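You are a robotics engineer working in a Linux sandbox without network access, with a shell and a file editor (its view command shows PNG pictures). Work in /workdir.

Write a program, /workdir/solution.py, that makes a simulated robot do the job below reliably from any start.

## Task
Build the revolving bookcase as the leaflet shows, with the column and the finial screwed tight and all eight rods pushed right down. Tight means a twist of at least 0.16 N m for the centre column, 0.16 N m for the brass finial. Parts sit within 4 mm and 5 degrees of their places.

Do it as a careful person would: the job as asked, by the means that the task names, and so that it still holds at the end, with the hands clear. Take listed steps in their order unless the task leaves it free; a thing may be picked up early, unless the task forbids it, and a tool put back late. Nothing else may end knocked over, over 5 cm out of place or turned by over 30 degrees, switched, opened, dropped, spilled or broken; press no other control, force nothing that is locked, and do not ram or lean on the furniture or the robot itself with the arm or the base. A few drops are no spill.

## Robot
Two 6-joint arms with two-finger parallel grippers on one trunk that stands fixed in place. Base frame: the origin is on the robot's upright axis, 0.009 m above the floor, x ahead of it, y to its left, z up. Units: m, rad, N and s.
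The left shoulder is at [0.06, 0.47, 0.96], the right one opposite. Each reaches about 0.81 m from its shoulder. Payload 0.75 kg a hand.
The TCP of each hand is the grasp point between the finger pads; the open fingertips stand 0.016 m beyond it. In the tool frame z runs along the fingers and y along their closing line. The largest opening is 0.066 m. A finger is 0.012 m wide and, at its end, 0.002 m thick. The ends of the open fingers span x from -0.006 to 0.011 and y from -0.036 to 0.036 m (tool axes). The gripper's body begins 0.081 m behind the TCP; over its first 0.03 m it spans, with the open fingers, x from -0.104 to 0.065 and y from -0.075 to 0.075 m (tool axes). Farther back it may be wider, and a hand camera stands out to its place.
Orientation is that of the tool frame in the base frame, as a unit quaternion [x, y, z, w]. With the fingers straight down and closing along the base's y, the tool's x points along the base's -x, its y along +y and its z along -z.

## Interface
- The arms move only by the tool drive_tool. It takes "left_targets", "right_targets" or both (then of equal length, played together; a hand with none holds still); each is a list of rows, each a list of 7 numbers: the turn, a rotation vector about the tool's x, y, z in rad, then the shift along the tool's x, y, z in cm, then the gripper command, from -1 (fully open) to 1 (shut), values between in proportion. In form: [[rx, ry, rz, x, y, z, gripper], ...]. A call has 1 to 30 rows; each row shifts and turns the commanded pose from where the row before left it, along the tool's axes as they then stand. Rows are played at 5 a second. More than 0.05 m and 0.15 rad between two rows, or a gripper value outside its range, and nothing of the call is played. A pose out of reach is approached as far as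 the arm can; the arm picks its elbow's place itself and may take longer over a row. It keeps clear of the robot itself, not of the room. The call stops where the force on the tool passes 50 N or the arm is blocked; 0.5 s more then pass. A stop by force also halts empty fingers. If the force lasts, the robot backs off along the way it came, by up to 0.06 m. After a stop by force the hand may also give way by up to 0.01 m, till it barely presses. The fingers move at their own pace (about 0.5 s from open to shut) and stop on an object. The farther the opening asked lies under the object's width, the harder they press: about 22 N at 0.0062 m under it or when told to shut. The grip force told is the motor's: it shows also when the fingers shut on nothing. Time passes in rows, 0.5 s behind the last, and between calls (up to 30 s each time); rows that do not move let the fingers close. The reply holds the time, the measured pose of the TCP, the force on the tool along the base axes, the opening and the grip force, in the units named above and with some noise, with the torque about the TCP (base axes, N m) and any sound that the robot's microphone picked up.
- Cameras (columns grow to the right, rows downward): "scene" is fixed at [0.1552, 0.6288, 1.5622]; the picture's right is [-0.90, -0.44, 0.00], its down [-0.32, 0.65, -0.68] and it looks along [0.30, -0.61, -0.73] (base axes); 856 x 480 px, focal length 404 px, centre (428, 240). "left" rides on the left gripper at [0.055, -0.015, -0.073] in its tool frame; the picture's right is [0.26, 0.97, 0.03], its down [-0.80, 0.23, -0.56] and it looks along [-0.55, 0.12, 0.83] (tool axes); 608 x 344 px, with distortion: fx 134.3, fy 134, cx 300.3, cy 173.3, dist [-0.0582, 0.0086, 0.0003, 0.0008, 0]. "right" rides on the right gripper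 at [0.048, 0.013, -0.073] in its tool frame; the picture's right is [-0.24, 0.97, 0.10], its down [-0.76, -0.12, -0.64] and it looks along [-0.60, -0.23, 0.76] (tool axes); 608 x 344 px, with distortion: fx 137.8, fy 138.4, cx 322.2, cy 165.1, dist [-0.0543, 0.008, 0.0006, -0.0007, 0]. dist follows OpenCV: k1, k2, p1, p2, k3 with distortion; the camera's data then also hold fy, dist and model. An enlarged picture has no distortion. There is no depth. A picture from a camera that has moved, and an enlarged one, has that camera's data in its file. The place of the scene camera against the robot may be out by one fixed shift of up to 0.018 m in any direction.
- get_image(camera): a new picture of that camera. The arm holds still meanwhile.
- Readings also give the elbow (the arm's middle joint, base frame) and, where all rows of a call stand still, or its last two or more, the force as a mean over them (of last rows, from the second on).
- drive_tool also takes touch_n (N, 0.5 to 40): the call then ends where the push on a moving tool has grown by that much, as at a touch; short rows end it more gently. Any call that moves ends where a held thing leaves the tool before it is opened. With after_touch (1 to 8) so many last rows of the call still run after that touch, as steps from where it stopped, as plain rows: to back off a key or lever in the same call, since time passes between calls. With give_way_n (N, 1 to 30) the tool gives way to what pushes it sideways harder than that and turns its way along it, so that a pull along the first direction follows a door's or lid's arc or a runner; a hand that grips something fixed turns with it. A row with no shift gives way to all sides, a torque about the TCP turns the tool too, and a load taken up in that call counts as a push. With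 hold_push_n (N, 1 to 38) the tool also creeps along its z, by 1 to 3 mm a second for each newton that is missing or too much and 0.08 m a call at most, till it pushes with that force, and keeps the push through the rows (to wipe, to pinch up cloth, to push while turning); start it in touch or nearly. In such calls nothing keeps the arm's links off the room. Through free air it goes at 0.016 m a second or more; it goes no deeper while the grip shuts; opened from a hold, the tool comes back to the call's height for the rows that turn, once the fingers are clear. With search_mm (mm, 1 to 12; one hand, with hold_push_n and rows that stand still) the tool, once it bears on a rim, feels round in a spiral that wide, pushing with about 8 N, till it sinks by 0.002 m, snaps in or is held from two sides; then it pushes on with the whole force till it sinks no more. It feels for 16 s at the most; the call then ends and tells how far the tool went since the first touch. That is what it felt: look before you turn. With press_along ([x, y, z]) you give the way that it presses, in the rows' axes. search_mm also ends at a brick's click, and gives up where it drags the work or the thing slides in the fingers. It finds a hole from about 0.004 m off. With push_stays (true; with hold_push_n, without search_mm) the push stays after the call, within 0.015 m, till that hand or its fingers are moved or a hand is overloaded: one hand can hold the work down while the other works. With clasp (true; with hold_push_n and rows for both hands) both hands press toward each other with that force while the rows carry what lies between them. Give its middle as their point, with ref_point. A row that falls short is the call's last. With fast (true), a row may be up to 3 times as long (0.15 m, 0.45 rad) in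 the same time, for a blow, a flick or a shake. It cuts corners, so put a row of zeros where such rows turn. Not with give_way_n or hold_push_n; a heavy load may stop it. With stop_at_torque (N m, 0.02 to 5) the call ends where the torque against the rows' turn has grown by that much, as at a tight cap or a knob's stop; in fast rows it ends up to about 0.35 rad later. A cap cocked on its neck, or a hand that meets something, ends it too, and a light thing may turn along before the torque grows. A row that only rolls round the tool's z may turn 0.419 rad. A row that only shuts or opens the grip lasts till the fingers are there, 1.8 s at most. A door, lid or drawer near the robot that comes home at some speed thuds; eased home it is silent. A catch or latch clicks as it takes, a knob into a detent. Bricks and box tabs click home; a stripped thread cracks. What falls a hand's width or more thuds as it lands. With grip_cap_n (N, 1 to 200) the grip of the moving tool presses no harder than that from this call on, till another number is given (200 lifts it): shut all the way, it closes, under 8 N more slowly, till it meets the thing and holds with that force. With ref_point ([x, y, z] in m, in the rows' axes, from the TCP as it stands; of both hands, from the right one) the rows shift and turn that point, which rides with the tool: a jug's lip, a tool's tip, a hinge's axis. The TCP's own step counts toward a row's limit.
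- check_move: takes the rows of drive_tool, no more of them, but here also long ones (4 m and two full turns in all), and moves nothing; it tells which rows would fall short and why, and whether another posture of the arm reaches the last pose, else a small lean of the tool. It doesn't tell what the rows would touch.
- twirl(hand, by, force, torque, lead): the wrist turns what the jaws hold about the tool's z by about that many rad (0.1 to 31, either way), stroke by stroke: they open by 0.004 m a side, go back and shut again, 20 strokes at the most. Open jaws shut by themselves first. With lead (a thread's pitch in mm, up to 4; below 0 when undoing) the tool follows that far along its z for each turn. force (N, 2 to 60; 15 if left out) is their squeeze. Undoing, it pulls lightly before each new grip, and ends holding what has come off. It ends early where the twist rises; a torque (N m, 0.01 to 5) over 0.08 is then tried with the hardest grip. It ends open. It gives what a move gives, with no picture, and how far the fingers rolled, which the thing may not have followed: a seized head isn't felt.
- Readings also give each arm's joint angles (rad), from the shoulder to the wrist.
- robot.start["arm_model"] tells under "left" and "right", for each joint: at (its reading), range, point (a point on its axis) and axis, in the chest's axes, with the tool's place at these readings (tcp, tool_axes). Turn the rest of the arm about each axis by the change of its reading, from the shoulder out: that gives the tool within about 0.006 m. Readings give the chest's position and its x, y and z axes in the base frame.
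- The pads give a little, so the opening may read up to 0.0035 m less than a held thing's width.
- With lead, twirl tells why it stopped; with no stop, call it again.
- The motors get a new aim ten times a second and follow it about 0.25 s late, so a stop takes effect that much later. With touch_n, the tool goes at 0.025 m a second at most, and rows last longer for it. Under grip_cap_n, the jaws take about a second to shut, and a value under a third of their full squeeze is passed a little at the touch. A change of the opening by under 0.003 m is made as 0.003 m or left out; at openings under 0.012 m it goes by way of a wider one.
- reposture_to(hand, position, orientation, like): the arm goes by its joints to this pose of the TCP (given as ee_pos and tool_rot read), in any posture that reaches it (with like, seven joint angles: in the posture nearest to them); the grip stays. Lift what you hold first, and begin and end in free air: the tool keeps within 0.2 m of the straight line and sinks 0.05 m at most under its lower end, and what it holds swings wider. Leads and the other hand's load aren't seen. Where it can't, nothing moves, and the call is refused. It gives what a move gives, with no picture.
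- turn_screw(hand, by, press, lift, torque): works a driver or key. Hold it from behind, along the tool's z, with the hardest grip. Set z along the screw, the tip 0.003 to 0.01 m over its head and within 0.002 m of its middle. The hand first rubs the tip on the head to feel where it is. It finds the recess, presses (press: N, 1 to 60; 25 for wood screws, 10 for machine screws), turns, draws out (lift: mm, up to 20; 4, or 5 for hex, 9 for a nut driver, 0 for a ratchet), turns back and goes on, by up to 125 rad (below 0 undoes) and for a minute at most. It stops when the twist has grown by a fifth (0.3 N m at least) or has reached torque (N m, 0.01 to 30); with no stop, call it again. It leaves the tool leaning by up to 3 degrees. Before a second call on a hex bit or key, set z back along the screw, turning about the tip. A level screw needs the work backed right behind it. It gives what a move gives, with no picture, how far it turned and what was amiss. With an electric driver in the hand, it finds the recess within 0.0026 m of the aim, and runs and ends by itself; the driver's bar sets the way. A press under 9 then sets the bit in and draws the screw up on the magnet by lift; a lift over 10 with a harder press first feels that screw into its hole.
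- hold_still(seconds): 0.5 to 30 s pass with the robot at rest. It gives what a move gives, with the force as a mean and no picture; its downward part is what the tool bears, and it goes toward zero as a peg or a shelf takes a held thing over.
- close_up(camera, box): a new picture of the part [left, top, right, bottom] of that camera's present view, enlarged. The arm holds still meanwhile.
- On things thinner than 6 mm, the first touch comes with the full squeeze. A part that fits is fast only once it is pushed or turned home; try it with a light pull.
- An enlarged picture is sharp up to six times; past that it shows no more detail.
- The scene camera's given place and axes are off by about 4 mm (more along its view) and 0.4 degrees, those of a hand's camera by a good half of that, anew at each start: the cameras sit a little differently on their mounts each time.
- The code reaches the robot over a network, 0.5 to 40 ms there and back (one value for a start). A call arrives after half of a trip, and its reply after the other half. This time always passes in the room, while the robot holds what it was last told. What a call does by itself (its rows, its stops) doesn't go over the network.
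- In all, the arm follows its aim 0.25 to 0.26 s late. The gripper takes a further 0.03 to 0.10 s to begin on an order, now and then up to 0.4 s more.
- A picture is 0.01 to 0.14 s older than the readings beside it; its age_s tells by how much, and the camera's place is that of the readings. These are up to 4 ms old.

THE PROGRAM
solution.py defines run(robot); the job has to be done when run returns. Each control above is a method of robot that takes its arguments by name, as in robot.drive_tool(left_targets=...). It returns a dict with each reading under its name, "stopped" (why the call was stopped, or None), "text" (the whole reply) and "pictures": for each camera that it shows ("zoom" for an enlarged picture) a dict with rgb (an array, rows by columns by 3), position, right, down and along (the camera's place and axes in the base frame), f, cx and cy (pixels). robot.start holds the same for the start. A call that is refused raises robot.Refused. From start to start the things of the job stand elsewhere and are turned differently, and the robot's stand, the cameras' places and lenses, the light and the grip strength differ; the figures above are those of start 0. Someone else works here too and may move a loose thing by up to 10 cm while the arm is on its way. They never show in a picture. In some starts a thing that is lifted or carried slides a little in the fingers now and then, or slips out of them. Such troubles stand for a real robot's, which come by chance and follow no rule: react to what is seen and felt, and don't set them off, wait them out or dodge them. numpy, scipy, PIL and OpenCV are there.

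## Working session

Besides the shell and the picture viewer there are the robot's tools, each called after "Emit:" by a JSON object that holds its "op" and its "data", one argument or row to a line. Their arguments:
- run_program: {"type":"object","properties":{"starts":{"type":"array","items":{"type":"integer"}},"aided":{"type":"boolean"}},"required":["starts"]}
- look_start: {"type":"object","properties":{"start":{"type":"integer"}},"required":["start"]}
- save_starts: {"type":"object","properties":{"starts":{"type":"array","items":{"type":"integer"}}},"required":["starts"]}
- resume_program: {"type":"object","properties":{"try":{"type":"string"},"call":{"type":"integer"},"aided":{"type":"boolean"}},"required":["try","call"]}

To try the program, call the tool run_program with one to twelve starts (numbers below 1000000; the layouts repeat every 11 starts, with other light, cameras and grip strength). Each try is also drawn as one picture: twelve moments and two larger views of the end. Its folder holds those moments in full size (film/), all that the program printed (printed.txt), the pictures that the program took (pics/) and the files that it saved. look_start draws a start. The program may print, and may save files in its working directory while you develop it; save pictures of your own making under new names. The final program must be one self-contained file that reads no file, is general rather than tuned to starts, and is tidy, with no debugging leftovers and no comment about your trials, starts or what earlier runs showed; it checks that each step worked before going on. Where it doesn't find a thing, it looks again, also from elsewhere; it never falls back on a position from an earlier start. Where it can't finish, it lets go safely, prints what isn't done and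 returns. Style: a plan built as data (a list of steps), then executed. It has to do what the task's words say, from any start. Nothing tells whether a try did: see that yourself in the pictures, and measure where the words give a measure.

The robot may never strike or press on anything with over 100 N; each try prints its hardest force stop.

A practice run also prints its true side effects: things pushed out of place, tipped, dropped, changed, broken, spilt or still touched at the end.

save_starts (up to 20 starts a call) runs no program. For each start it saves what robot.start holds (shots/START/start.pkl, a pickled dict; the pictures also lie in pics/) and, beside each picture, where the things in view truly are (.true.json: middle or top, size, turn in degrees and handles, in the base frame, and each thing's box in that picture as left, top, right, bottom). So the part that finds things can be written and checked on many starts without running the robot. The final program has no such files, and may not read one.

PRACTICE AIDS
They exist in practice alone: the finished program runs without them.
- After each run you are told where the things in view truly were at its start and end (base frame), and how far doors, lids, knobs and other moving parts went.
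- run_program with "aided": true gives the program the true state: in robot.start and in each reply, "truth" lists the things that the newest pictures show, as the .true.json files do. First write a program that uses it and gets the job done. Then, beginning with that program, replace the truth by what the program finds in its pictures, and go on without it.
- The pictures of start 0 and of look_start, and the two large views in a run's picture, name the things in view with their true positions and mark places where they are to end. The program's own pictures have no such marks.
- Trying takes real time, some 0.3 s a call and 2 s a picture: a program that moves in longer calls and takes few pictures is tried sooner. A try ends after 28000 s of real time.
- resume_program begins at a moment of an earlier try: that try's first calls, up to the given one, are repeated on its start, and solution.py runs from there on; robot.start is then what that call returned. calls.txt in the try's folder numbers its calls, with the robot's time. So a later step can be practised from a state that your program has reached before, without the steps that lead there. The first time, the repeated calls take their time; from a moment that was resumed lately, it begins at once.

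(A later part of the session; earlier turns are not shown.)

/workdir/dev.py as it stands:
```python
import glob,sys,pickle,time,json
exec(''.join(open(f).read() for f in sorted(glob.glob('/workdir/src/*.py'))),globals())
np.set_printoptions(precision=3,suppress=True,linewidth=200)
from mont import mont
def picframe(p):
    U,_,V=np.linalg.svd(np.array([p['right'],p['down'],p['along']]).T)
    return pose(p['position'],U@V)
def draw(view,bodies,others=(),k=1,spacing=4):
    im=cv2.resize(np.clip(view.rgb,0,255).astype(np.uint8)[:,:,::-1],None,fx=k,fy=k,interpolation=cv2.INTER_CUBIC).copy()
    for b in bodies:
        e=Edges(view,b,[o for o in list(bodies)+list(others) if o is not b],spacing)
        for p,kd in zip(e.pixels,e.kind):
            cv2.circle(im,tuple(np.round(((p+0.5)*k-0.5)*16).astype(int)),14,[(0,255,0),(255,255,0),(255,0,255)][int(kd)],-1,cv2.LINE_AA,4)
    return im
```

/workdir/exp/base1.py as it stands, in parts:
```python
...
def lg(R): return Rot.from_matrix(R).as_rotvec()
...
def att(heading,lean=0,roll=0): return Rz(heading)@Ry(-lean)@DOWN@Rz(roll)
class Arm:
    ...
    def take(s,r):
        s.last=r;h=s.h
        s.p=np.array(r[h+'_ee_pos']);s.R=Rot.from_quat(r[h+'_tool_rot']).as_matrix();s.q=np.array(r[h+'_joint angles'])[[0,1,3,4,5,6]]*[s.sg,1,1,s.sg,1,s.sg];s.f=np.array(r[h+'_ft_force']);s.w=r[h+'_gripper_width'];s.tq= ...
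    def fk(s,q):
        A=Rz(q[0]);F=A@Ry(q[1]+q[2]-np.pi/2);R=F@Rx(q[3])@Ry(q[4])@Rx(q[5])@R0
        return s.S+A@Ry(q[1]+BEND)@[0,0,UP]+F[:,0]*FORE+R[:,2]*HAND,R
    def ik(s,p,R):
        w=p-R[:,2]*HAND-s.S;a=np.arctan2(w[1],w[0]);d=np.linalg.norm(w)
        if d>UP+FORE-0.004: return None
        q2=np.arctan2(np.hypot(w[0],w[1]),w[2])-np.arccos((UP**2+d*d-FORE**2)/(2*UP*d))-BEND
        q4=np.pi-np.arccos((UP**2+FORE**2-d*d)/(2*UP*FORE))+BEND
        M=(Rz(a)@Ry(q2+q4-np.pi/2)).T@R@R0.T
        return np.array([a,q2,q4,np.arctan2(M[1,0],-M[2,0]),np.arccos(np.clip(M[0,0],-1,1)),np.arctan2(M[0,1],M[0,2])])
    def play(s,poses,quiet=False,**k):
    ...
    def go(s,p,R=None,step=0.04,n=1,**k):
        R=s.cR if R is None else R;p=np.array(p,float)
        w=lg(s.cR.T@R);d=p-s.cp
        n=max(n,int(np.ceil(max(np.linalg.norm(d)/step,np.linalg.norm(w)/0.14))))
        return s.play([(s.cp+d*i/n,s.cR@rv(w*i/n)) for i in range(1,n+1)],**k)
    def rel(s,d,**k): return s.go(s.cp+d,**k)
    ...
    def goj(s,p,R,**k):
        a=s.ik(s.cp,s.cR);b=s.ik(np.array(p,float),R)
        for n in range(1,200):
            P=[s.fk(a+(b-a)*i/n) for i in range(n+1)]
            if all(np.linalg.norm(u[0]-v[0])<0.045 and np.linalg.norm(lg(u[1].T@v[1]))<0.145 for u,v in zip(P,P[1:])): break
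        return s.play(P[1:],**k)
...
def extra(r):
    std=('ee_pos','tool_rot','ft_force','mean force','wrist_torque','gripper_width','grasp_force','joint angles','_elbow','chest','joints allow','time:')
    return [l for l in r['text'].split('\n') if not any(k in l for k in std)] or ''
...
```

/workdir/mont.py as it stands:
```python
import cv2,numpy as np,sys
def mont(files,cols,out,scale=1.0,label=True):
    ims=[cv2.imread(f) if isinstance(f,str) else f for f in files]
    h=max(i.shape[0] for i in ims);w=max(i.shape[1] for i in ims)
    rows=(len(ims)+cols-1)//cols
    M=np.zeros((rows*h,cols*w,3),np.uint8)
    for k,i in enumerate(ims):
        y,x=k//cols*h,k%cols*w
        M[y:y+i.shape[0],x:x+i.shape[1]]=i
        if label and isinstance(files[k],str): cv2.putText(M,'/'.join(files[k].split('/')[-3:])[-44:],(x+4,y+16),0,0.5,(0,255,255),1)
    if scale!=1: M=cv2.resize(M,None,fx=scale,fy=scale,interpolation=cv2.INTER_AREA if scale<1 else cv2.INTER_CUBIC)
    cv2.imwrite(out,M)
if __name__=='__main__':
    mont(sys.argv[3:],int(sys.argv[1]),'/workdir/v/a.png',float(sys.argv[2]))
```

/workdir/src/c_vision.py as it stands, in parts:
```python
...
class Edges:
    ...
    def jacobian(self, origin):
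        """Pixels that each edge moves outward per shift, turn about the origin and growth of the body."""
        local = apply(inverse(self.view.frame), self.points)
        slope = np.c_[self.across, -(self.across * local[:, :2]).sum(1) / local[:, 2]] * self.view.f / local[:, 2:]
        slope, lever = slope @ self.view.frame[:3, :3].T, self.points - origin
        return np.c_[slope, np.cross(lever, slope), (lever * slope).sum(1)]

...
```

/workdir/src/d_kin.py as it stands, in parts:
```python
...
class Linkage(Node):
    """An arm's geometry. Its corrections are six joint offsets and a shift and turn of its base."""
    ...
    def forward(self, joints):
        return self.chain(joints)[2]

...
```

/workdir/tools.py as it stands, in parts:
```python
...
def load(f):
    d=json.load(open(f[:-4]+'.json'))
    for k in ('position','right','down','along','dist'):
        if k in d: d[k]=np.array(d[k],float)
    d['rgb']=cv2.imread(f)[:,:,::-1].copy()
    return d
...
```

```bash
cd /workdir && cat > t6.py <<'E'
from dev import *
out,log=pickle.load(open('runs/007_start8/out.pkl','rb'))
np.set_printoptions(precision=1,formatter={'float':lambda x:'%6.1f'%x})
L=Linkage([0.06,0.47,0.96])
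for blk in (0,1):
  l=log[blk*27:blk*27+27];q0=l[0]['cmd'];print(q0)
  for e in l:
    J=L.jacobian(e['q'],L.forward(e['q'])[:3,3])
    print('%4.0f'%((e['cmd']-q0)[0]*1000),(e['q']-q0)*1000,(e['cmd']-e['q'])*1000,10*J.T@np.r_[e['f'],e['tq']])
E
python3 t6.py
```

```text
[  -1.0    0.6    0.9    0.0    1.6   -0.0]
   0 [  13.4    7.0  -30.3   -5.2   11.6   10.5] [ -13.4   -7.0   30.3    5.2  -11.6  -10.5] [   8.0   11.7   18.9    3.2   12.3   -0.3]
   6 [  17.3    5.9  -15.7   -4.5    9.7   14.4] [ -11.3    0.1   21.7   10.5   -3.7   -8.4] [  -0.8   -4.5   -6.9   -0.2   -4.3    0.1]
  12 [  20.2    6.3   -9.5    3.5   13.9   17.8] [  -8.2    5.7   21.5    8.5   -1.9   -5.8] [   3.9   -4.1   -2.5    1.1   -0.6   -0.2]
  18 [  27.5    5.7    5.2    6.2   12.4   25.2] [  -9.5   12.3   12.8   11.8    5.6   -7.2] [  -4.6   -4.9   -3.9   -1.8   -1.5   -0.0]
  24 [  32.1   15.8    1.4   15.3   23.9   30.3] [  -8.1    8.2   22.6    8.7    0.1   -6.3] [  -2.1   -3.7   -1.1   -0.9    0.4    0.3]
  30 [  37.7   22.5   10.9   23.8   31.8   37.2] [  -7.7    7.5   19.1    6.2   -1.8   -7.2] [  -0.5   -3.8   -4.1   -0.3   -2.6   -0.4]
  36 [  43.2   22.5   27.7   25.2   30.9   42.6] [  -7.2   13.5    8.3   10.8    5.1   -6.6] [  -2.9   -5.2   -3.3   -1.5   -0.6    0.0]
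  30 [  41.3   25.2   26.4   25.1   34.0   40.7] [ -11.3    4.8    3.6    4.9   -4.0  -10.7] [  -0.7    4.2   10.9   -0.7    8.8    0.0]
  24 [  34.7   25.4   22.0   20.9   32.1   34.0] [ -10.7   -1.4    2.0    3.1   -8.1  -10.0] [  -4.0    2.7    9.7   -1.7    8.9    0.0]
  18 [  29.2   25.1   15.3   14.2   20.5   28.2] [ -11.2   -7.1    2.7    3.8   -2.5  -10.2] [   2.1    3.4    1.5    1.3    0.3   -0.2]
  12 [  23.6   26.0   12.3    6.8   14.5   24.0] [ -11.6  -14.0   -0.3    5.2   -2.5  -12.0] [   2.3    4.5    3.7    1.4    1.9   -0.0]
   6 [  15.9   25.7   -0.1    0.4    8.3   13.3] [  -9.9  -19.7    6.1    5.6   -2.3   -7.3] [   1.7   -2.7   -9.4    1.3   -7.3   -0.1]
   0 [  10.6   26.2   -8.7   -5.0    9.2    7.7] [ -10.6  -26.2    8.7    5.0   -9.2   -7.7] [  -3.7    3.5    1.8   -1.2   -0.1    0.5]
  -6 [   5.6   26.2  -13.8  -13.0    3.4    2.4] [ -11.6  -32.2    7.8    7.0   -9.4   -8.4] [  -2.9    3.6   -1.1   -1.5   -2.8   -0.1]
 -12 [  -1.6   24.0  -20.3  -13.4   -4.1   -4.8] [ -10.4  -36.0    8.3    1.4   -7.9   -7.2] [   0.2   10.1    4.7    0.3   -1.0    0.0]
 -18 [  -4.9   18.4  -23.3  -24.6   -8.6   -8.7] [ -13.1  -36.4    5.3    6.6   -9.4   -9.3] [   2.6   12.2    7.2    1.2    0.9   -0.2]
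 -24 [ -14.5   10.0  -26.7  -26.9  -21.3  -18.4] [  -9.5  -34.0    2.7    2.9   -2.7   -5.6] [  -1.2    4.0   -2.4   -0.4   -4.2    0.3]
 -30 [ -19.7    1.7  -29.0  -35.7  -27.4  -24.1] [ -10.3  -31.7   -1.0    5.7   -2.6   -5.9] [  -3.9    4.0   -1.5   -1.2   -3.3    0.2]
 -36 [ -25.2    0.0  -40.1  -41.0  -25.0  -32.0] [ -10.8  -36.0    4.1    5.0  -11.0   -4.0] [  -1.1    8.2    4.4   -0.3    0.1   -0.0]
 -30 [ -24.0   -0.3  -41.4  -40.8  -27.8  -30.7] [  -6.0  -29.7   11.4   10.8   -2.2    0.7] [   3.5    1.1   -7.1    1.2   -8.3   -0.1]
 -24 [ -20.0    0.1  -32.7  -30.0  -28.1  -24.2] [  -4.0  -24.1    8.7    6.0    4.1    0.2] [  -3.0   -3.3  -15.2   -1.6  -14.2   -0.0]
 -18 [ -11.1    1.1  -29.2  -26.4  -23.2  -15.2] [  -6.9  -19.1   11.2    8.4    5.2   -2.8] [  -6.5   -1.5   -8.6   -2.8   -8.7   -0.1]
 -12 [  -5.0   -1.1  -16.8  -20.1  -20.4   -8.6] [  -7.0  -10.9    4.8    8.1    8.4   -3.4] [  -7.0   -5.6  -11.8   -2.8   -9.4    0.0]
  -6 [   2.2   -0.9  -16.8  -18.1   -7.9   -1.4] [  -8.2   -5.1   10.8   12.1    1.9   -4.6] [   1.9   -9.8  -11.3    0.5   -6.2   -0.3]
   0 [   7.5   -0.9   -7.7   -6.9   -4.1    4.6] [  -7.5    0.9    7.7    6.9    4.1   -4.6] [   1.1   -7.7   -9.7    0.4   -6.0    0.1]
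   6 [  13.3   -0.6   -0.3   -0.9    2.6   10.6] [  -7.3    6.6    6.3    6.9    3.4   -4.6] [  -3.1   -9.0   -9.6   -1.2   -4.3    0.2]
  12 [  15.9    0.5    3.9    3.4    6.4   13.5] [  -3.9   11.5    8.1    8.6    5.6   -1.5] [  -0.5   -5.7   -5.9   -0.5   -3.1   -0.2]
[  -0.5    0.1    2.0   -0.0    1.0   -0.0]
   0 [   3.2   24.5  -12.6  -20.1    6.4   17.6] [  -3.2  -24.5   12.6   20.1   -6.4  -17.6] [   0.9    0.5  -11.8    0.3   -7.0    0.1]
   6 [  12.7   22.7   -1.5  -18.8    1.6   26.5] [  -6.7  -16.7    7.5   24.8    4.4  -20.5] [   1.4    0.3   -7.1    0.5   -4.2    0.2]
  12 [  19.2   22.9    1.8   -9.0    6.3   30.2] [  -7.2  -10.9   10.2   21.0    5.7  -18.2] [  -0.1    1.5   -8.7   -0.5   -7.3   -0.3]
  18 [  27.7   21.7   10.5   -8.5    7.2   38.6] [  -9.7   -3.7    7.5   26.5   10.8  -20.6] [  -1.7   -2.6   -5.6   -1.2   -3.3   -0.1]
  24 [  33.8   23.7   12.1    0.6   15.6   46.1] [  -9.8    0.3   11.9   23.4    8.4  -22.1] [  -0.7   -1.6   -7.8   -0.4   -5.2    0.2]
  30 [  36.9   25.7   12.5    9.1   27.1   46.7] [  -6.9    4.3   17.5   20.9    2.9  -16.7] [   0.1   -6.8   -8.1   -0.7   -2.9    0.0]
  36 [  44.4   27.3   23.8   14.0   25.3   52.1] [  -8.4    8.7   12.2   22.0   10.7  -16.1] [   0.7   -5.6   -4.5    0.1   -0.7   -0.3]
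  30 [  44.8   29.1   25.5    6.1   24.3   52.3] [ -14.8    0.9    4.5   23.9    5.7  -22.3] [   0.7    0.9    5.0    0.2    3.2   -0.1]
  24 [  36.4   30.6   20.3    3.1   27.7   45.5] [ -12.4   -6.6    3.7   20.9   -3.7  -21.5] [  -0.4    1.3    7.0   -0.4    4.6   -0.2]
  18 [  35.7   30.6   14.9   -4.5   25.4   46.8] [ -17.7  -12.6    3.1   22.5   -7.4  -28.8] [   0.2    3.0    6.5    0.1    3.6    0.1]
  12 [  28.2   29.9    8.2   -6.9   22.2   42.5] [ -16.2  -17.9    3.8   18.9  -10.2  -30.5] [  -0.9    7.3    7.0   -0.2    1.8    0.1]
   6 [  20.5   30.7    6.3  -11.7   12.1   31.1] [ -14.5  -24.7   -0.3   17.7   -6.1  -25.1] [  -1.5    8.2    7.8   -0.3    2.0    0.2]
   0 [  15.2   25.1    3.6  -22.3   -2.5   25.2] [ -15.2  -25.1   -3.6   22.3    2.5  -25.2] [  -1.4    9.6    8.2    0.2    1.2    0.4]
  -6 [   8.5   19.0   -4.5  -25.7   -1.5   20.1] [ -14.5  -25.0   -1.5   19.7   -4.5  -26.1] [   0.2    5.2    1.4    0.6   -1.4    0.3]
 -12 [   5.1    9.7   -9.0  -34.0   -8.4   12.7] [ -17.1  -21.7   -3.0   22.0   -3.6  -24.7] [   0.3    5.4    2.1    0.5   -0.7    0.3]
 -18 [  -1.3    6.5  -16.5  -35.3  -16.8    7.0] [ -16.7  -24.5   -1.5   17.3   -1.2  -25.0] [   3.0    6.5   -1.0    1.9   -2.8    0.4]
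 -24 [  -9.0   -1.1  -22.7  -42.8  -23.7   -3.3] [ -15.0  -22.9   -1.3   18.8   -0.3  -20.7] [  -0.0    5.6   -2.6    0.4   -3.6    0.2]
 -30 [ -17.1   -4.8  -33.7  -45.1  -22.5   -8.1] [ -12.9  -25.2    3.7   15.1   -7.5  -21.9] [  -0.3    6.3    3.5    0.1   -0.2    0.2]
 -36 [ -20.1  -10.1  -38.8  -54.8  -25.2  -14.5] [ -15.9  -25.9    2.8   18.8  -10.8  -21.5] [  -0.5    5.7    3.4    0.2    0.3    0.2]
 -30 [ -20.1  -12.5  -38.6  -52.9  -28.8  -13.5] [  -9.9  -17.5    8.6   22.9   -1.2  -16.5] [   0.7    2.8   -3.1   -0.1   -3.6   -0.2]
 -24 [ -11.7  -11.9  -35.3  -52.6  -29.6    3.1] [ -12.3  -12.1   11.3   28.6    5.6  -27.1] [   1.6    0.2   -9.0    0.6   -6.6    0.0]
 -18 [  -8.1  -13.0  -29.1  -41.6  -23.8    1.1] [  -9.9   -5.0   11.1   23.6    5.8  -19.1] [  -1.8   -2.0   -8.9   -1.2   -5.5   -0.1]
 -12 [  -2.5  -13.4  -19.5  -34.5  -18.7    5.0] [  -9.5    1.4    7.5   22.5    6.7  -17.0] [  -1.0   -1.8   -1.4   -0.4   -1.0    0.0]
  -6 [   2.3  -11.8  -22.1  -26.5   -5.2   13.7] [  -8.3    5.8   16.1   20.5   -0.8  -19.7] [  -3.7   -3.0   -2.8   -2.0   -1.4   -0.2]
   0 [   6.9   -7.2  -17.7  -21.1   -0.5   15.7] [  -6.9    7.2   17.7   21.1    0.5  -15.7] [   0.4    0.1    2.8   -0.5    1.1   -0.3]
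   6 [  16.1   -3.7   -7.1  -13.6   -0.4   23.1] [ -10.1    9.7   13.1   19.6    6.4  -17.1] [  -0.7   -5.6   -2.2   -0.8    0.5   -0.4]
  12 [  20.6    7.2   -7.5   -7.3    9.0   26.3] [  -8.6    4.8   19.5   19.3    3.0  -14.3] [   1.4   -4.6   -5.1    0.8   -2.1    0.2]
```

```bash
cd /workdir && cat exp/base1.py > solution.py && cat >> solution.py <<'E'
def run(robot):
    np.set_printoptions(precision=1,formatter={'float':lambda x:'%6.1f'%x})
    a=Arm(robot,'left')
    def rep(tag):
        qc=a.ik(a.cp,a.cR);q=a.ik(a.p,a.R)
        print('%-8s'%tag,'%.1f'%a.last['time'],(a.p-a.cp)*1000,lg(a.R@a.cR.T)*1000,'qc-q',(qc-q)*1000,'qc-qr',(qc-a.q)*1000,a.f)
    print(robot.start['left_ee_pos'],robot.start['left_tool_rot'],robot.start['left_joint angles'])
    for i in range(3): a.take(robot.hold_still(seconds=0.5));rep('hold')
    for i in range(3): a.go(a.cp,quiet=True);rep('zero')
    p=np.array([0.35,0.2,1.0]);R=att(np.arctan2(*(p-a.S)[1::-1]))
    a.goj(p,R,quiet=True);rep('go')
    for i in range(5): a.take(robot.hold_still(seconds=0.5));rep('hold')
    for i in range(5): a.go(a.cp,quiet=True);rep('zero')
    for i in range(3): a.go(a.cp,n=6,quiet=True);rep('zero6')
    for i in range(8): a.rel([0.001,0,0],quiet=True);rep('x+1')
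    for i in range(8): a.rel([-0.001,0,0],quiet=True);rep('x-1')
    for i in range(5):
        a.goj([0.3,0.55,1.1],att(0.3,0.4,1.0),quiet=True);a.goj([0.3,0.35,1.1],att(-0.3,0.1,-1.0),quiet=True);a.goj(p,R,quiet=True);a.go(a.cp,quiet=True);rep('loop')
    for i in range(2):
        a.take(robot.reposture_to(hand='left',position=list(p),orientation=list(Rot.from_matrix(R).as_quat())));rep('repost');print(extra(a.last))
        for i in range(2): a.go(a.cp,quiet=True);rep('zero')
    for d in ([0,0,0.04],[0,0,-0.04],[0.03,0,0],[-0.03,0,0],[0,0.03,0],[0,-0.03,0]):
        a.rel(d,quiet=True);a.go(p,step=0.01,quiet=True);rep('from');a.go(a.cp,quiet=True);rep('zero')
    a.rel([0,0,-0.03],touch_n=20,quiet=True);rep('touchfree');a.go(a.cp,quiet=True);rep('zero')
    a.rel([0,0,0.06],quiet=True);a.go(p,step=0.01,quiet=True);rep('from')
    print(a.last['text'])
    print(robot.check_move(left_targets=[[0,0,0,0,0,-100,0]]))
E
```

```text
(no output)
```

Emit:
{"op": "run_program", "data": {
  "starts": [8]
}}

```text
start 8: the program ran to its end; ended at 103 s after 85 calls; force stops 0; side effects: none; picture: runs/008_start8/film.png
truly, at the start (base frame, m): bookcase foot middle [0.536, -0.03, 0.784], turned -30.0 degrees; bearing ring middle [0.336, -0.144, 0.745], turned -148.0 degrees; grooved shelf middle [0.346, 0.267, 0.76], turned -90.0 degrees; partition middle [0.523, 0.365, 0.826], turned -88.0 degrees; partition middle [0.571, 0.366, 0.826], turned -88.0 degrees; partition middle [0.527, 0.225, 0.826], turned -88.0 degrees; partition middle [0.575, 0.226, 0.826], turned -88.0 degrees; top board middle [0.328, -0.32, 0.754], turned -86.0 degrees; gallery rod middle [0.498, -0.233, 0.84], turned -77.0 degrees; gallery rod middle [0.543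, -0.223, 0.84], turned -77.0 degrees; gallery rod middle [0.509, -0.282, 0.84], turned -77.0 degrees; gallery rod middle [0.554, -0.272, 0.84], turned -77.0 degrees; gallery rod middle [0.52, -0.331, 0.84], turned -77.0 degrees; gallery rod middle [0.565, -0.321, 0.84], turned -77.0 degrees; gallery rod middle [0.531, -0.379, 0.84], turned -77.0 degrees; gallery rod middle [0.576, -0.369, 0.84], turned -77.0 degrees
truly, at the end (base frame, m): bookcase foot middle [0.536, -0.03, 0.784], turned -30.0 degrees; bearing ring middle [0.336, -0.144, 0.745], turned -148.0 degrees; grooved shelf middle [0.346, 0.267, 0.76], turned -90.0 degrees; partition middle [0.523, 0.365, 0.826], turned -88.0 degrees; partition middle [0.571, 0.366, 0.826], turned -88.0 degrees; partition middle [0.527, 0.225, 0.826], turned -88.0 degrees; partition middle [0.575, 0.226, 0.826], turned -88.0 degrees; top board middle [0.328, -0.32, 0.754], turned -86.0 degrees; gallery rod middle [0.498, -0.233, 0.84], turned -77.0 degrees; gallery rod middle [0.543, -0.223, 0.84], turned -77.0 degrees; gallery rod middle [0.509, -0.282, 0.84], turned -77.0 degrees; gallery rod middle [0.554, -0.272, 0.84], turned -77.0 degrees; gallery rod middle [0.52, -0.331, 0.84], turned -77.0 degrees; gallery rod middle [0.565, -0.321, 0.84], turned -77.0 degrees; gallery rod middle [0.531, -0.379, 0.84], turned -77.0 degrees; gallery rod middle [0.576, -0.369, 0.84], turned -77.0 degrees
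.0    3.2    5.0] [  -2.2    2.1   -1.6]
from     95.1 [  -1.5    3.5   -4.7] [   9.2    7.1    0.6] qc-q [  -2.9    1.2  -17.5   -2.0    4.9   -2.0] qc-qr [  -4.7    2.1  -16.7   -2.0    5.2   -2.0] [  -2.2    2.5   -2.2]
zero     95.8 [  -1.3    3.2   -4.5] [   9.2    7.1    0.6] qc-q [  -2.7    0.2  -15.5   -2.0    3.8   -1.8] qc-qr [  -2.7    0.1  -15.7   -2.0    3.2   -2.0] [  -1.9    2.6   -1.7]
from     97.6 [   0.8   -2.4  -14.8] [  28.8   29.5    0.6] qc-q [   3.5  -43.1    8.0   -0.8   -6.0    4.2] qc-qr [   4.3  -43.9    7.3   -2.0   -7.8    5.0] [   2.2   -3.6    1.2]
zero     98.3 [   0.4   -1.6  -15.1] [  28.8   29.5    0.6] qc-q [   2.7  -40.6    3.4   -0.9   -4.0    3.4] qc-qr [   2.3  -41.9    5.3   -2.0   -5.8    3.0] [   3.1   -3.8    0.6]
touchfree 100.1 [   0.9    0.5   -6.1] [  15.9   13.1    2.4] qc-q [  -1.1  -19.2    5.3   -2.8   -6.4    2.1] qc-qr [  -2.7  -21.1    8.4   -2.0   -9.7   -0.0] [   1.2   -1.8    0.2]
zero     100.8 [   0.9    0.5   -6.1] [  15.9   13.1    2.4] qc-q [  -1.1  -19.2    5.3   -2.8   -6.4    2.1] qc-qr [  -2.7  -21.1    8.4   -2.0   -9.7   -0.0] [   1.6   -1.9    1.4]
from     103.0 [   0.2   -0.7   -9.9] [  24.0   22.8    0.6] qc-q [   1.9  -29.4    5.9   -2.0   -9.6    2.8] qc-qr [   0.3  -29.9    5.3   -2.0  -10.8    2.0] [   2.3   -1.8    0.5]
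time: 103.0
left_ee_pos: [0.3502, 0.1993, 0.9901]
left_tool_rot: [0.366, 0.931, 0.007, -0.015]
left_ft_force: [2.3, -1.8, 0.5]
left_wrist_torque: [0.08, 0.11, -0.01]
left_gripper_width: 0.0661
left_grasp_force: 0.1
left_joint angles: [0.75, 0.168, 0.0, 1.592, -0.002, 1.417, 0.002]
left_elbow: [0.139, 0.3961, 1.2461]
right_ee_pos: [0.3113, -0.7337, 1.0881]
right_tool_rot: [0.0, 1.0, 0.008, -0.008]
right_ft_force: [-0.2, 1.3, -0.1]
right_wrist_torque: [0.05, 0.04, -0.01]
right_gripper_width: 0.0661
right_grasp_force: 0.1
right_joint angles: [-0.808, 0.037, 0.0, 1.435, -0.002, 1.693, -0.81]
right_elbow: [0.1089, -0.521, 1.258]
left joints allow a turn about the tool's z of: [2.967, -2.967]
chest position: [0.0001, 0.0001, 0.9599]
chest axes: [[1.0, 0.0, 0.0], [0.0, 1.0, 0.0], [0.0, 0.0, 1.0]]
{'stopped': None, 'text': 'left hand would fall short: row 1 (row 1: joint 5 at its end (1 is at the shoulder); short by 0.798 m and 0.0 rad; no clear posture reaches the last pose from here)', 'left hand would fall short': 'row 1 (row 1: joint 5 at its end (1 is at the shoulder); short by 0.798 m and 0.0 rad; no clear posture reaches the last pose from here)', 'pictures': {}}
```

```bash
cd /workdir && cat runs/008_start8/printed.txt | cut -c1-400
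```

```text
[0.2748, 0.0946, 1.0678] [0.0, 1.0, 0.005, -0.003] [1.052, 0.267, 0.0, 1.19, 0.0, 1.696, 1.051]
hold     1.0 [   0.1    0.3    0.0] [   2.0    0.0   -0.0] qc-q [  -0.1   -0.5    0.8   -1.0   -2.0   -0.2] qc-qr [   1.0    0.6   -0.5   -0.2    0.1    0.0] [  -0.4    2.8   -1.9]
hold     2.0 [   0.1    0.3    0.0] [   2.0    0.0   -0.0] qc-q [  -0.1   -0.5    0.8   -1.0   -2.0   -0.2] qc-qr [   1.0    0.6   -0.5   -0.2    0.1    0.0] [  -1.0    3.5   -1.7]
hold     3.0 [   0.1    0.3    0.0] [   2.0    0.0   -0.0] qc-q [  -0.1   -0.5    0.8   -1.0   -2.0   -0.2] qc-qr [   1.0    0.6   -0.5   -0.2    0.1    0.0] [  -1.3    3.1   -2.4]
zero     3.8 [   0.1    0.3    0.0] [   2.0    0.0   -0.0] qc-q [  -0.1   -0.5    0.8   -1.0   -2.0   -0.2] qc-qr [   1.0    0.6   -0.5   -0.2    0.1    0.0] [  -0.7    2.7   -2.1]
zero     4.5 [   0.1    0.3    0.0] [   2.0    0.0   -0.0] qc-q [  -0.1   -0.5    0.8   -1.0   -2.0   -0.2] qc-qr [   1.0    0.6   -0.5   -0.2    0.1    0.0] [  -2.2    2.8   -2.6]
zero     5.2 [   0.1    0.3    0.0] [   2.0    0.0   -0.0] qc-q [  -0.1   -0.5    0.8   -1.0   -2.0   -0.2] qc-qr [   1.0    0.6   -0.5   -0.2    0.1    0.0] [  -0.7    3.2   -2.1]
go       6.9 [   0.8   -3.2   -6.3] [  12.9   16.4    2.4] qc-q [   3.6  -26.2   14.0    1.9   -8.6    5.7] qc-qr [   4.3  -25.9   14.3    2.0   -8.8    3.0] [   3.6   -2.5    0.3]
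hold     7.9 [   0.8   -2.7   -6.9] [  12.9   16.4   -0.2] qc-q [   2.7  -25.5   11.0    1.8   -6.3    2.2] qc-qr [   2.3  -25.9   12.3    2.0   -8.8    0.0] [   3.3   -3.2    0.8]
hold     8.9 [   0.8   -2.7   -6.9] [  12.9   16.4   -0.2] qc-q [   2.7  -25.5   11.0    1.8   -6.3    2.2] qc-qr [   2.3  -25.9   12.3    2.0   -8.8    0.0] [   3.8   -2.7    0.2]
hold     9.9 [   0.8   -2.7   -6.9] [  12.9   16.4   -0.2] qc-q [   2.7  -25.5   11.0    1.8   -6.3    2.2] qc-qr [   2.3  -25.9   12.3    2.0   -8.8    0.0] [   3.3   -3.3    1.6]
hold     10.9 [   0.8   -2.7   -6.9] [  12.9   16.4   -0.2] qc-q [   2.7  -25.5   11.0    1.8   -6.3    2.2] qc-qr [   2.3  -25.9   12.3    2.0   -8.8    0.0] [   3.7   -2.7    0.8]
hold     11.9 [   0.8   -2.7   -6.9] [  12.9   16.4   -0.2] qc-q [   2.7  -25.5   11.0    1.8   -6.3    2.2] qc-qr [   2.3  -25.9   12.3    2.0   -8.8    0.0] [   3.5   -2.3    0.8]
zero     12.7 [   0.8   -2.7   -6.9] [  12.9   16.4   -0.2] qc-q [   2.7  -25.5   11.0    1.8   -6.3    2.2] qc-qr [   2.3  -25.9   12.3    2.0   -8.8    0.0] [   3.8   -2.6    2.2]
zero     13.4 [   0.8   -2.7   -6.9] [  12.9   16.4   -0.2] qc-q [   2.7  -25.5   11.0    1.8   -6.3    2.2] qc-qr [   2.3  -25.9   12.3    2.0   -8.8    0.0] [   2.9   -3.4    0.9]
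zero     14.1 [   0.8   -2.7   -6.9] [  12.9   16.4   -0.2] qc-q [   2.7  -25.5   11.0    1.8   -6.3    2.2] qc-qr [   2.3  -25.9   12.3    2.0   -8.8    0.0] [   3.5   -2.9    0.6]
zero     14.8 [   0.8   -2.7   -6.9] [  12.9   16.4   -0.2] qc-q [   2.7  -25.5   11.0    1.8   -6.3    2.2] qc-qr [   2.3  -25.9   12.3    2.0   -8.8    0.0] [   3.0   -2.4    0.4]
zero     15.5 [   0.8   -2.7   -6.9] [  12.9   16.4   -0.2] qc-q [   2.7  -25.5   11.0    1.8   -6.3    2.2] qc-qr [   2.3  -25.9   12.3    2.0   -8.8    0.0] [   3.5   -2.8    1.1]
zero6    17.2 [   0.8   -2.7   -6.9] [  12.9   16.4   -0.2] qc-q [   2.7  -25.5   11.0    1.8   -6.3    2.2] qc-qr [   2.3  -25.9   12.3    2.0   -8.8    0.0] [   2.3   -2.7    1.5]
zero6    19.0 [   0.8   -2.7   -6.9] [  12.9   16.4   -0.2] qc-q [   2.7  -25.5   11.0    1.8   -6.3    2.2] qc-qr [   2.3  -25.9   12.3    2.0   -8.8    0.0] [   3.3   -3.2    0.7]
zero6    20.7 [   0.8   -2.7   -6.9] [  12.9   16.4   -0.2] qc-q [   2.7  -25.5   11.0    1.8   -6.3    2.2] qc-qr [   2.3  -25.9   12.3    2.0   -8.8    0.0] [   2.9   -3.2    0.7]
x+1      21.4 [   0.0   -2.3   -7.6] [  12.9   16.4   -0.2] qc-q [   3.3  -23.1    5.4    1.8   -3.1    2.9] qc-qr [   2.0  -23.5    7.1    2.0   -4.9    1.7] [   1.5   -3.7    0.2]
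x+1      22.1 [  -0.9   -2.0   -7.9] [  12.9   16.4   -0.2] qc-q [   4.3  -20.4    0.8    1.8   -1.2    3.9] qc-qr [   3.7  -21.1    2.8    2.0   -2.1    1.4] [   3.2   -2.5    1.1]
x+1      22.8 [  -1.2   -1.4   -7.8] [  12.9   16.4   -0.2] qc-q [   3.8  -18.3   -1.7    1.7   -0.8    3.3] qc-qr [   2.4  -18.7   -0.4    2.0   -1.3    2.1] [   1.1   -1.7   -1.0]
x+1      23.6 [  -1.4   -0.5   -7.7] [  11.1   17.2   -0.2] qc-q [   1.5  -15.3   -5.5    3.5    0.6    0.8] qc-qr [   2.1  -16.3   -3.7    2.0   -0.4   -0.2] [   0.3   -1.4   -0.2]
x+1      24.3 [  -2.4   -0.4   -7.7] [  11.1   17.2   -0.2] qc-q [   3.1  -12.6   -9.0    3.5    1.6    2.3] qc-qr [   3.8  -13.9   -6.9    2.0    0.4    1.5] [   0.8   -0.4   -1.0]
x+1      25.0 [  -2.3    0.6   -7.8] [  11.1   17.2   -0.2] qc-q [   1.1  -10.7  -12.0    3.5    2.6    0.3] qc-qr [   2.5  -11.5  -10.2    2.0    1.3    0.2] [   0.7   -0.1   -1.0]
x+1      25.7 [  -3.1    0.8   -7.8] [  11.1   17.2   -0.2] qc-q [   2.0   -8.3  -15.2    3.4    3.4    1.3] qc-qr [   2.2   -9.0  -13.5    2.0    2.1    1.9] [  -0.4    0.1   -1.4]
x+1      26.4 [  -2.8    1.7   -7.4] [  11.1   17.2   -0.2] qc-q [  -0.1   -6.8  -15.9    3.4    2.6   -0.8] qc-qr [   0.9   -6.6  -15.8    2.0    3.0   -2.4] [  -1.6    1.4   -1.4]
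x-1      27.1 [  -1.8    1.7   -7.4] [  11.1   17.2   -0.2] qc-q [  -1.8   -9.3  -12.6    3.4    1.7   -2.5] qc-qr [  -0.8   -9.0  -12.5    2.0    2.1   -4.1] [  -0.1    0.1   -2.1]
x-1      27.9 [  -0.8    1.7   -7.4] [  11.1   17.2   -0.2] qc-q [  -3.5  -11.7   -9.3    3.4    0.8   -4.2] qc-qr [  -2.5  -11.5   -9.2    2.0    1.3   -5.8] [   0.5   -0.1   -0.9]
x-1      28.6 [   0.2    1.7   -7.4] [  11.1   17.2   -0.2] qc-q [  -5.1  -14.1   -6.0    3.4   -0.0   -5.9] qc-qr [  -4.2  -13.9   -5.9    2.0    0.4   -7.5] [  -0.4    0.5   -0.7]
x-1      29.3 [   0.9    1.4   -7.4] [  11.1   17.2   -0.2] qc-q [  -5.8  -16.5   -2.8    3.4   -0.8   -6.5] qc-qr [  -4.9  -16.3   -2.7    2.0   -0.4   -7.2] [   2.7   -1.0    0.0]
x-1      30.0 [   1.4    0.9   -7.6] [  11.1   17.2   -0.2] qc-q [  -5.7  -18.9   -0.3    3.4   -1.0   -6.5] qc-qr [  -4.6  -18.7   -0.4    2.0   -1.3   -6.9] [   2.5   -3.7    0.9]
x-1      30.7 [   1.5    0.5   -8.6] [  11.1   17.2   -0.2] qc-q [  -5.2  -20.6   -1.3    3.5    1.8   -6.0] qc-qr [  -4.3  -21.1   -1.2    2.0   -0.1   -6.6] [   4.0   -2.8    0.8]
x-1      31.4 [   2.0   -0.0   -8.7] [  11.1   17.2   -0.2] qc-q [  -5.2  -23.0    1.5    3.5    1.4   -5.9] qc-qr [  -4.0  -23.5    2.1    2.0   -0.9   -7.3] [   3.5   -2.5    0.6]
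x-1      32.2 [   1.9   -0.0   -8.0] [  11.1   17.2   -0.2] qc-q [  -5.0  -22.3    2.9    3.5   -0.7   -5.8] qc-qr [  -4.7  -22.9    4.3    2.0   -1.8   -5.0] [   2.3   -2.1    0.6]
loop     41.3 [  -0.7    1.7    2.4] [  -3.0    3.3    2.4] qc-q [  -4.2    6.5   -0.6    4.5   -6.3   -2.5] qc-qr [  -4.7    7.1   -1.7    3.0   -5.8   -2.0] [  -2.9    1.8   -1.1]
loop     50.1 [  -3.1    0.8    3.2] [  -0.4    4.5    6.9] qc-q [   2.2    9.0   -1.2    3.4  -10.8    8.5] qc-qr [   0.3    9.1   -1.7    5.0   -8.8    7.0] [  -2.5    2.4   -1.6]
loop     59.1 [   2.1    3.7    1.0] [  -7.4    2.9    4.3] qc-q [ -14.3    5.6   -4.1    7.6    1.3  -11.2] qc-qr [ -14.7    5.1   -4.7    7.0    1.2  -12.0] [  -0.8    1.3   -0.4]
loop     68.1 [  -0.9    4.2    4.3] [  -6.3    0.3    8.7] qc-q [  -8.7   16.4   -7.3    4.9   -5.0   -0.8] qc-qr [  -7.7   16.1   -6.7    5.0   -7.8    0.0] [  -2.5    1.8   -0.6]
loop     77.1 [  -1.1    2.3    1.6] [  -4.5   -0.4    6.9] qc-q [  -3.9   10.8   -9.0    3.0    1.5    2.5] qc-qr [  -4.7   11.1   -8.7    3.0    1.2    2.0] [  -1.8    2.2   -1.0]
repost   77.8 [  -0.6    1.8   -2.4] [   0.3    6.3    4.3] qc-q [  -4.4    0.9   -9.4    4.1    3.6   -0.8] qc-qr [  -4.7    0.1   -8.7    3.0    3.2    0.0] [  -1.9    1.4   -1.1]

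zero     78.5 [  -0.6    1.8   -2.5] [   0.3    6.3    4.3] qc-q [  -4.4    0.9   -9.6    4.1    3.9   -0.8] qc-qr [  -4.7    0.1   -8.7    3.0    3.2    0.0] [  -1.5    1.3   -0.5]
zero     79.3 [  -0.6    1.8   -2.5] [   0.3    6.3    4.3] qc-q [  -4.4    0.9   -9.6    4.1    3.9   -0.8] qc-qr [  -4.7    0.1   -8.7    3.0    3.2    0.0] [  -2.1    1.7   -0.6]
repost   80.0 [  -0.6    1.8   -2.5] [   0.3    6.3    4.3] qc-q [  -4.4    0.9   -9.6    4.1    3.9   -0.8] qc-qr [  -4.7    0.1   -8.7    3.0    3.2    0.0] [  -1.7    2.1    0.0]

zero     80.7 [  -0.6    1.8   -2.5] [   0.3    6.3    4.3] qc-q [  -4.4    0.9   -9.6    4.1    3.9   -0.8] qc-qr [  -4.7    0.1   -8.7    3.0    3.2    0.0] [  -1.2    1.6    0.8]
zero     81.4 [  -0.6    1.8   -2.5] [   0.3    6.3    4.3] qc-q [  -4.4    0.9   -9.6    4.1    3.9   -0.8] qc-qr [  -4.7    0.1   -8.7    3.0    3.2    0.0] [  -0.8    1.1    0.0]
from     83.9 [  -1.3    0.0    1.3] [   3.3    3.0    0.6] qc-q [   2.4    0.9    3.2   -0.4   -8.5    3.1] qc-qr [   2.3    0.1    4.3   -0.0  -10.8    3.0] [  -0.2   -0.2    0.6]
zero     84.6 [  -1.3    0.0    0.8] [   3.3    3.0    0.6] qc-q [   2.4    0.6    1.9   -0.4   -6.9    3.1] qc-qr [   2.3    0.1    2.3   -0.0   -8.8    3.0] [   0.3   -1.0    1.8]
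from     87.0 [  -2.3    0.8  -19.3] [  30.3   33.2   -0.2] qc-q [   2.2  -34.2  -19.7    0.6    9.0    1.9] qc-qr [   2.3  -34.9  -18.7   -0.0    6.2    3.0] [   0.0   -0.4   -1.8]
zero     87.7 [  -2.3    0.8  -19.0] [  30.3   33.2   -0.2] qc-q [   2.2  -34.0  -19.0    0.6    8.1    1.9] qc-qr [   2.3  -34.9  -16.7   -0.0    5.2    3.0] [  -0.1   -0.4   -3.2]
from     89.8 [   1.4   -0.2  -14.3] [  28.8   29.5    0.6] qc-q [  -1.5  -39.3    4.4   -1.0   -6.3   -0.8] qc-qr [  -0.7  -39.9    5.3   -0.0   -7.8   -0.0] [   3.2   -2.1    0.6]
zero     90.5 [   1.2   -0.2  -14.4] [  28.8   29.5    0.6] qc-q [  -1.2  -38.9    3.5   -1.0   -5.8   -0.4] qc-qr [  -0.7  -39.9    4.3   -0.0   -7.8   -0.0] [   4.0   -3.2    0.0]
from     92.5 [  -3.2    0.5   -4.5] [   8.5    5.2    0.6] qc-q [   5.9   -0.1  -15.1   -2.6    5.6    7.0] qc-qr [   4.3   -1.9  -13.7   -2.0    3.2    5.0] [  -2.4    2.8   -1.7]
zero     93.2 [  -3.0    0.4   -4.4] [   8.5    5.2    0.6] qc-q [   5.8   -0.7  -13.9   -2.6    5.0    6.8] qc-qr [   4.3   -1.9  -13.7   -2.0    3.2    5.0] [  -2.2    2.1   -1.6]
from     95.1 [  -1.5    3.5   -4.7] [   9.2    7.1    0.6] qc-q [  -2.9    1.2  -17.5   -2.0    4.9   -2.0] qc-qr [  -4.7    2.1  -16.7   -2.0    5.2   -2.0] [  -2.2    2.5   -2.2]
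zero     95.8 [  -1.3    3.2   -4.5] [   9.2    7.1    0.6] qc-q [  -2.7    0.2  -15.5   -2.0    3.8   -1.8] qc-qr [  -2.7    0.1  -15.7   -2.0    3.2   -2.0] [  -1.9    2.6   -1.7]
from     97.6 [   0.8   -2.4  -14.8] [  28.8   29.5    0.6] qc-q [   3.5  -43.1    8.0   -0.8   -6.0    4.2] qc-qr [   4.3  -43.9    7.3   -2.0   -7.8    5.0] [   2.2   -3.6    1.2]
zero     98.3 [   0.4   -1.6  -15.1] [  28.8   29.5    0.6] qc-q [   2.7  -40.6    3.4   -0.9   -4.0    3.4] qc-qr [   2.3  -41.9    5.3   -2.0   -5.8    3.0] [   3.1   -3.8    0.6]
touchfree 100.1 [   0.9    0.5   -6.1] [  15.9   13.1    2.4] qc-q [  -1.1  -19.2    5.3   -2.8   -6.4    2.1] qc-qr [  -2.7  -21.1    8.4   -2.0   -9.7   -0.0] [   1.2   -1.8    0.2]
zero     100.8 [   0.9    0.5   -6.1] [  15.9   13.1    2.4] qc-q [  -1.1  -19.2    5.3   -2.8   -6.4    2.1] qc-qr [  -2.7  -21.1    8.4   -2.0   -9.7   -0.0] [   1.6   -1.9    1.4]
from     103.0 [   0.2   -0.7   -9.9] [  24.0   22.8    0.6] qc-q [   1.9  -29.4    5.9   -2.0   -9.6    2.8] qc-qr [   0.3  -29.9    5.3   -2.0  -10.8    2.0] [   2.3   -1.8    0.5]
time: 103.0
left_ee_pos: [0.3502, 0.1993, 0.9901]
left_tool_rot: [0.366, 0.931, 0.007, -0.015]
left_ft_force: [2.3, -1.8, 0.5]
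left_wrist_torque: [0.08, 0.11, -0.01]
left_gripper_width: 0.0661
left_grasp_force: 0.1
left_joint angles: [0.75, 0.168, 0.0, 1.592, -0.002, 1.417, 0.002]
left_elbow: [0.139, 0.3961, 1.2461]
right_ee_pos: [0.3113, -0.7337, 1.0881]
right_tool_rot: [0.0, 1.0, 0.008, -0.008]
right_ft_force: [-0.2, 1.3, -0.1]
right_wrist_torque: [0.05, 0.04, -0.01]
right_gripper_width: 0.0661
right_grasp_force: 0.1
right_joint angles: [-0.808, 0.037, 0.0, 1.435, -0.002, 1.693, -0.81]
right_elbow: [0.1089, -0.521, 1.258]
left joints allow a turn about the tool's z of: [2.967, -2.967]
chest position: [0.0001, 0.0001, 0.9599]
chest axes: [[1.0, 0.0, 0.0], [0.0, 1.0, 0.0], [0.0, 0.0, 1.0]]
{'stopped': None, 'text': 'left hand would fall short: row 1 (row 1: joint 5 at its end (1 is at the shoulder); short by 0.798 m and 0.0 rad; no clear posture reaches the last pose from here)', 'left hand would fall short': 'row 1 (row 1: joint 5 at its end (1 is at the shoulder); short by 0.798 m and 0.0 rad; no clear posture reaches the last pose from here)', 'pictures': {}}
```

```bash
cd /workdir && cat exp/base1.py > solution.py && cat >> solution.py <<'E'
def run(robot):
    np.set_printoptions(precision=1,formatter={'float':lambda x:'%.1f'%x},linewidth=400)
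    a=Arm(robot,'left')
    p=np.array([0.35,0.2,1.1]);R=att(np.arctan2(*(p-a.S)[1::-1]))
    a.goj(p,R,quiet=True)
    q=a.ik(a.cp,a.cR)
    def series(tag,dq,n,rows=1,**k):
        nonlocal q
        E=[]
        for i in range(n):
            P=[a.fk(q+np.array(dq)*(j+1)/rows) for j in range(rows)];q=q+dq
            a.play(P,quiet=True,**k);E.append((q-a.ik(a.p,a.R))*1000)
        E=np.array(E);print(tag,'\n waist',E[:,0],'\n q7-w',E[:,5]-E[:,0],'\n mean',E.mean(0),'sd diff',np.diff(E[5:],axis=0).std(0))
    for s,n in ((0.7,30),(2.5,25),(5,20),(12,20),(-40,14),(80,14)):
        series('step %g'%s,[s/1000,0,0,0,0,0],n)
    series('step -40 in 8 rows',[-0.04,0,0,0,0,0],14,8)
    series('step -10 in 8 rows',[-0.01,0,0,0,0,0],14,8)
    series('step -10 touch',[-0.01,0,0,0,0,0],14,1,touch_n=30)
    series('roll',[0,0,0,0,0,0.1],14)
E
```

```text
(no output)
```

Emit:
{"op": "run_program", "data": {
  "starts": [8]
}}

```text
start 8: the program ran to its end; ended at 170 s after 180 calls; force stops 0; side effects: none; picture: runs/009_start8/film.png
truly, at the start (base frame, m): bookcase foot middle [0.536, -0.03, 0.784], turned -30.0 degrees; bearing ring middle [0.336, -0.144, 0.745], turned -148.0 degrees; grooved shelf middle [0.346, 0.267, 0.76], turned -90.0 degrees; partition middle [0.523, 0.365, 0.826], turned -88.0 degrees; partition middle [0.571, 0.366, 0.826], turned -88.0 degrees; partition middle [0.527, 0.225, 0.826], turned -88.0 degrees; partition middle [0.575, 0.226, 0.826], turned -88.0 degrees; top board middle [0.328, -0.32, 0.754], turned -86.0 degrees; gallery rod middle [0.498, -0.233, 0.84], turned -77.0 degrees; gallery rod middle [0.543, -0.223, 0.84], turned -77.0 degrees; gallery rod middle [0.509, -0.282, 0.84], turned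 -77.0 degrees; gallery rod middle [0.554, -0.272, 0.84], turned -77.0 degrees; gallery rod middle [0.52, -0.331, 0.84], turned -77.0 degrees; gallery rod middle [0.565, -0.321, 0.84], turned -77.0 degrees; gallery rod middle [0.531, -0.379, 0.84], turned -77.0 degrees; gallery rod middle [0.576, -0.369, 0.84], turned -77.0 degrees
truly, at the end (base frame, m): bookcase foot middle [0.536, -0.03, 0.784], turned -30.0 degrees; bearing ring middle [0.336, -0.144, 0.745], turned -148.0 degrees; grooved shelf middle [0.346, 0.267, 0.76], turned -90.0 degrees; partition middle [0.523, 0.365, 0.826], turned -88.0 degrees; partition middle [0.571, 0.366, 0.826], turned -88.0 degrees; partition middle [0.527, 0.225, 0.826], turned -88.0 degrees; partition middle [0.575, 0.226, 0.826], turned -88.0 degrees; top board middle [0.328, -0.32, 0.754], turned -86.0 degrees; gallery rod middle [0.498, -0.233, 0.84], turned -77.0 degrees; gallery rod middle [0.543, -0.223, 0.84], turned -77.0 degrees; gallery rod middle [0.509, -0.282, 0.84], turned -77.0 degrees; gallery rod middle [0.554, -0.272, 0.84], turned -77.0 degrees; gallery rod middle [0.52, -0.331, 0.84], turned -77.0 degrees; gallery rod middle [0.565, -0.321, 0.84], turned -77.0 degrees; gallery rod middle [0.531, -0.379, 0.84], turned -77.0 degrees; gallery rod middle [0.576, -0.369, 0.84], turned -77.0 degrees
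 
 mean [-1.8 -19.7 0.1 4.4 1.9 -3.8] sd diff [1.4 0.4 0.7 1.0 0.8 1.1]
step 2.5 
 waist [-4.2 -3.3 -1.4 -1.7 -2.6 -3.3 -3.5 -3.5 -2.7 -2.9 -3.4 -3.2 -3.8 -4.1 -1.8 -3.4 -1.5 -1.3 -1.1 -2.3 -2.9 -0.4 -1.0 -1.7 -1.7] 
 q7-w [-2.9 -3.5 -1.5 -1.5 -2.0 -4.5 -1.1 -1.5 -3.3 -2.3 -2.8 -0.8 -3.4 -5.9 -6.0 -4.5 -2.7 -3.4 -1.5 -1.4 -0.2 -2.7 -2.6 -3.3 -3.9] 
 mean [-2.5 -17.9 -2.5 5.4 1.1 -5.3] sd diff [1.1 1.1 1.5 0.8 1.7 1.8]
step 5 
 waist [-2.7 -3.9 -4.0 -3.7 -4.1 -3.8 -2.5 -5.0 -4.8 -4.6 -4.9 -5.0 -5.7 -6.1 -6.8 -4.6 -7.1 -8.8 -7.3 -8.3] 
 q7-w [-4.5 -3.1 -3.7 -4.9 -3.6 -6.1 -4.8 -3.5 -2.1 -5.2 -3.9 -4.5 -1.3 -1.6 -0.9 -1.4 -2.1 -0.3 -1.8 -2.0] 
 mean [-5.2 -16.9 -2.9 4.4 2.0 -8.2] sd diff [1.3 0.7 1.3 1.1 0.7 1.7]
step 12 
 waist [-9.3 -5.7 -11.1 -7.4 -11.4 -9.3 -7.6 -8.1 -8.3 -8.4 -7.7 -8.4 -8.0 -9.3 -8.0 -10.9 -11.0 -13.3 -11.8 -9.3] 
 q7-w [-3.6 -5.0 1.5 -4.3 -1.1 -2.9 -2.9 -2.5 -2.3 0.2 0.3 -1.5 1.0 -0.9 -0.8 1.3 -0.1 -1.9 -3.4 -3.6] 
 mean [-9.2 -17.3 1.0 10.5 -2.7 -10.8] sd diff [1.5 1.1 2.1 1.0 1.8 2.1]
step -40 
 waist [-14.3 -14.9 -13.5 -15.4 -13.9 -15.4 -13.3 -18.0 -15.8 -15.5 -11.4 -10.2 -14.8 -13.7] 
 q7-w [4.2 7.5 4.7 7.9 8.3 8.7 4.4 6.8 4.4 8.3 3.1 6.1 10.8 6.8] 
 mean [-14.3 -17.3 3.2 9.7 -1.8 -7.7] sd diff [3.0 0.7 1.3 1.8 1.6 2.6]
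step 80 
 waist [-6.3 -9.4 -6.2 -9.9 -14.5 -16.0 -14.9 -12.6 -6.7 -5.4 -4.9 -5.6 -9.6 -7.5] 
 q7-w [-3.1 1.4 -2.3 -2.4 -3.0 -2.7 -3.4 -1.9 -3.7 -1.2 -1.3 1.0 3.8 -1.9] 
 mean [-9.3 -17.1 -1.6 12.7 0.9 -10.7] sd diff [2.6 0.9 2.5 1.6 3.7 2.5]
step -40 in 8 rows 
 waist [-21.0 -21.3 -22.6 -18.2 -19.6 -21.1 -21.9 -18.4 -16.6 -16.7 -16.6 -16.9 -14.4 -16.2] 
 q7-w [7.6 7.8 7.4 5.4 5.5 3.2 3.6 0.9 0.9 4.9 0.8 2.1 -0.9 1.3] 
 mean [-18.7 -17.3 3.8 17.7 -1.1 -15.1] sd diff [1.7 1.1 1.1 2.2 1.7 2.1]
step -10 in 8 rows 
 waist [-12.4 -13.6 -20.6 -16.8 -14.6 -16.2 -14.0 -13.1 -15.1 -12.6 -13.8 -12.7 -12.8 -11.2] 
 q7-w [-1.2 -1.1 4.9 -2.1 -0.3 -0.5 1.3 3.3 2.6 0.5 2.2 0.1 1.9 1.7] 
 mean [-14.3 -17.7 2.3 11.5 -1.3 -13.3] sd diff [1.5 0.6 1.1 0.4 2.4 2.0]
step -10 touch 
 waist [-9.1 -9.4 -10.8 -9.0 -10.2 -11.6 -10.5 -10.5 -13.6 -13.5 -9.7 -13.3 -15.0 -15.3] 
 q7-w [3.5 3.3 5.1 2.2 3.9 6.0 5.5 2.9 6.9 6.8 3.4 7.5 4.9 4.8] 
 mean [-11.5 -17.3 2.0 9.8 -2.6 -6.8] sd diff [2.2 0.8 1.2 2.0 0.8 1.7]
roll 
 waist [-13.8 -11.2 -11.3 -10.7 -11.2 -11.8 -11.4 -12.0 -11.5 -11.3 -10.9 -11.4 -11.0 -10.6] 
 q7-w [10.1 3.7 5.4 1.4 2.1 2.5 3.5 8.4 6.3 5.8 5.1 4.4 5.8 10.8] 
 mean [-11.4 -16.9 2.7 8.9 -3.1 -6.1] sd diff [0.4 0.7 0.9 0.8 1.1 2.4]
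```

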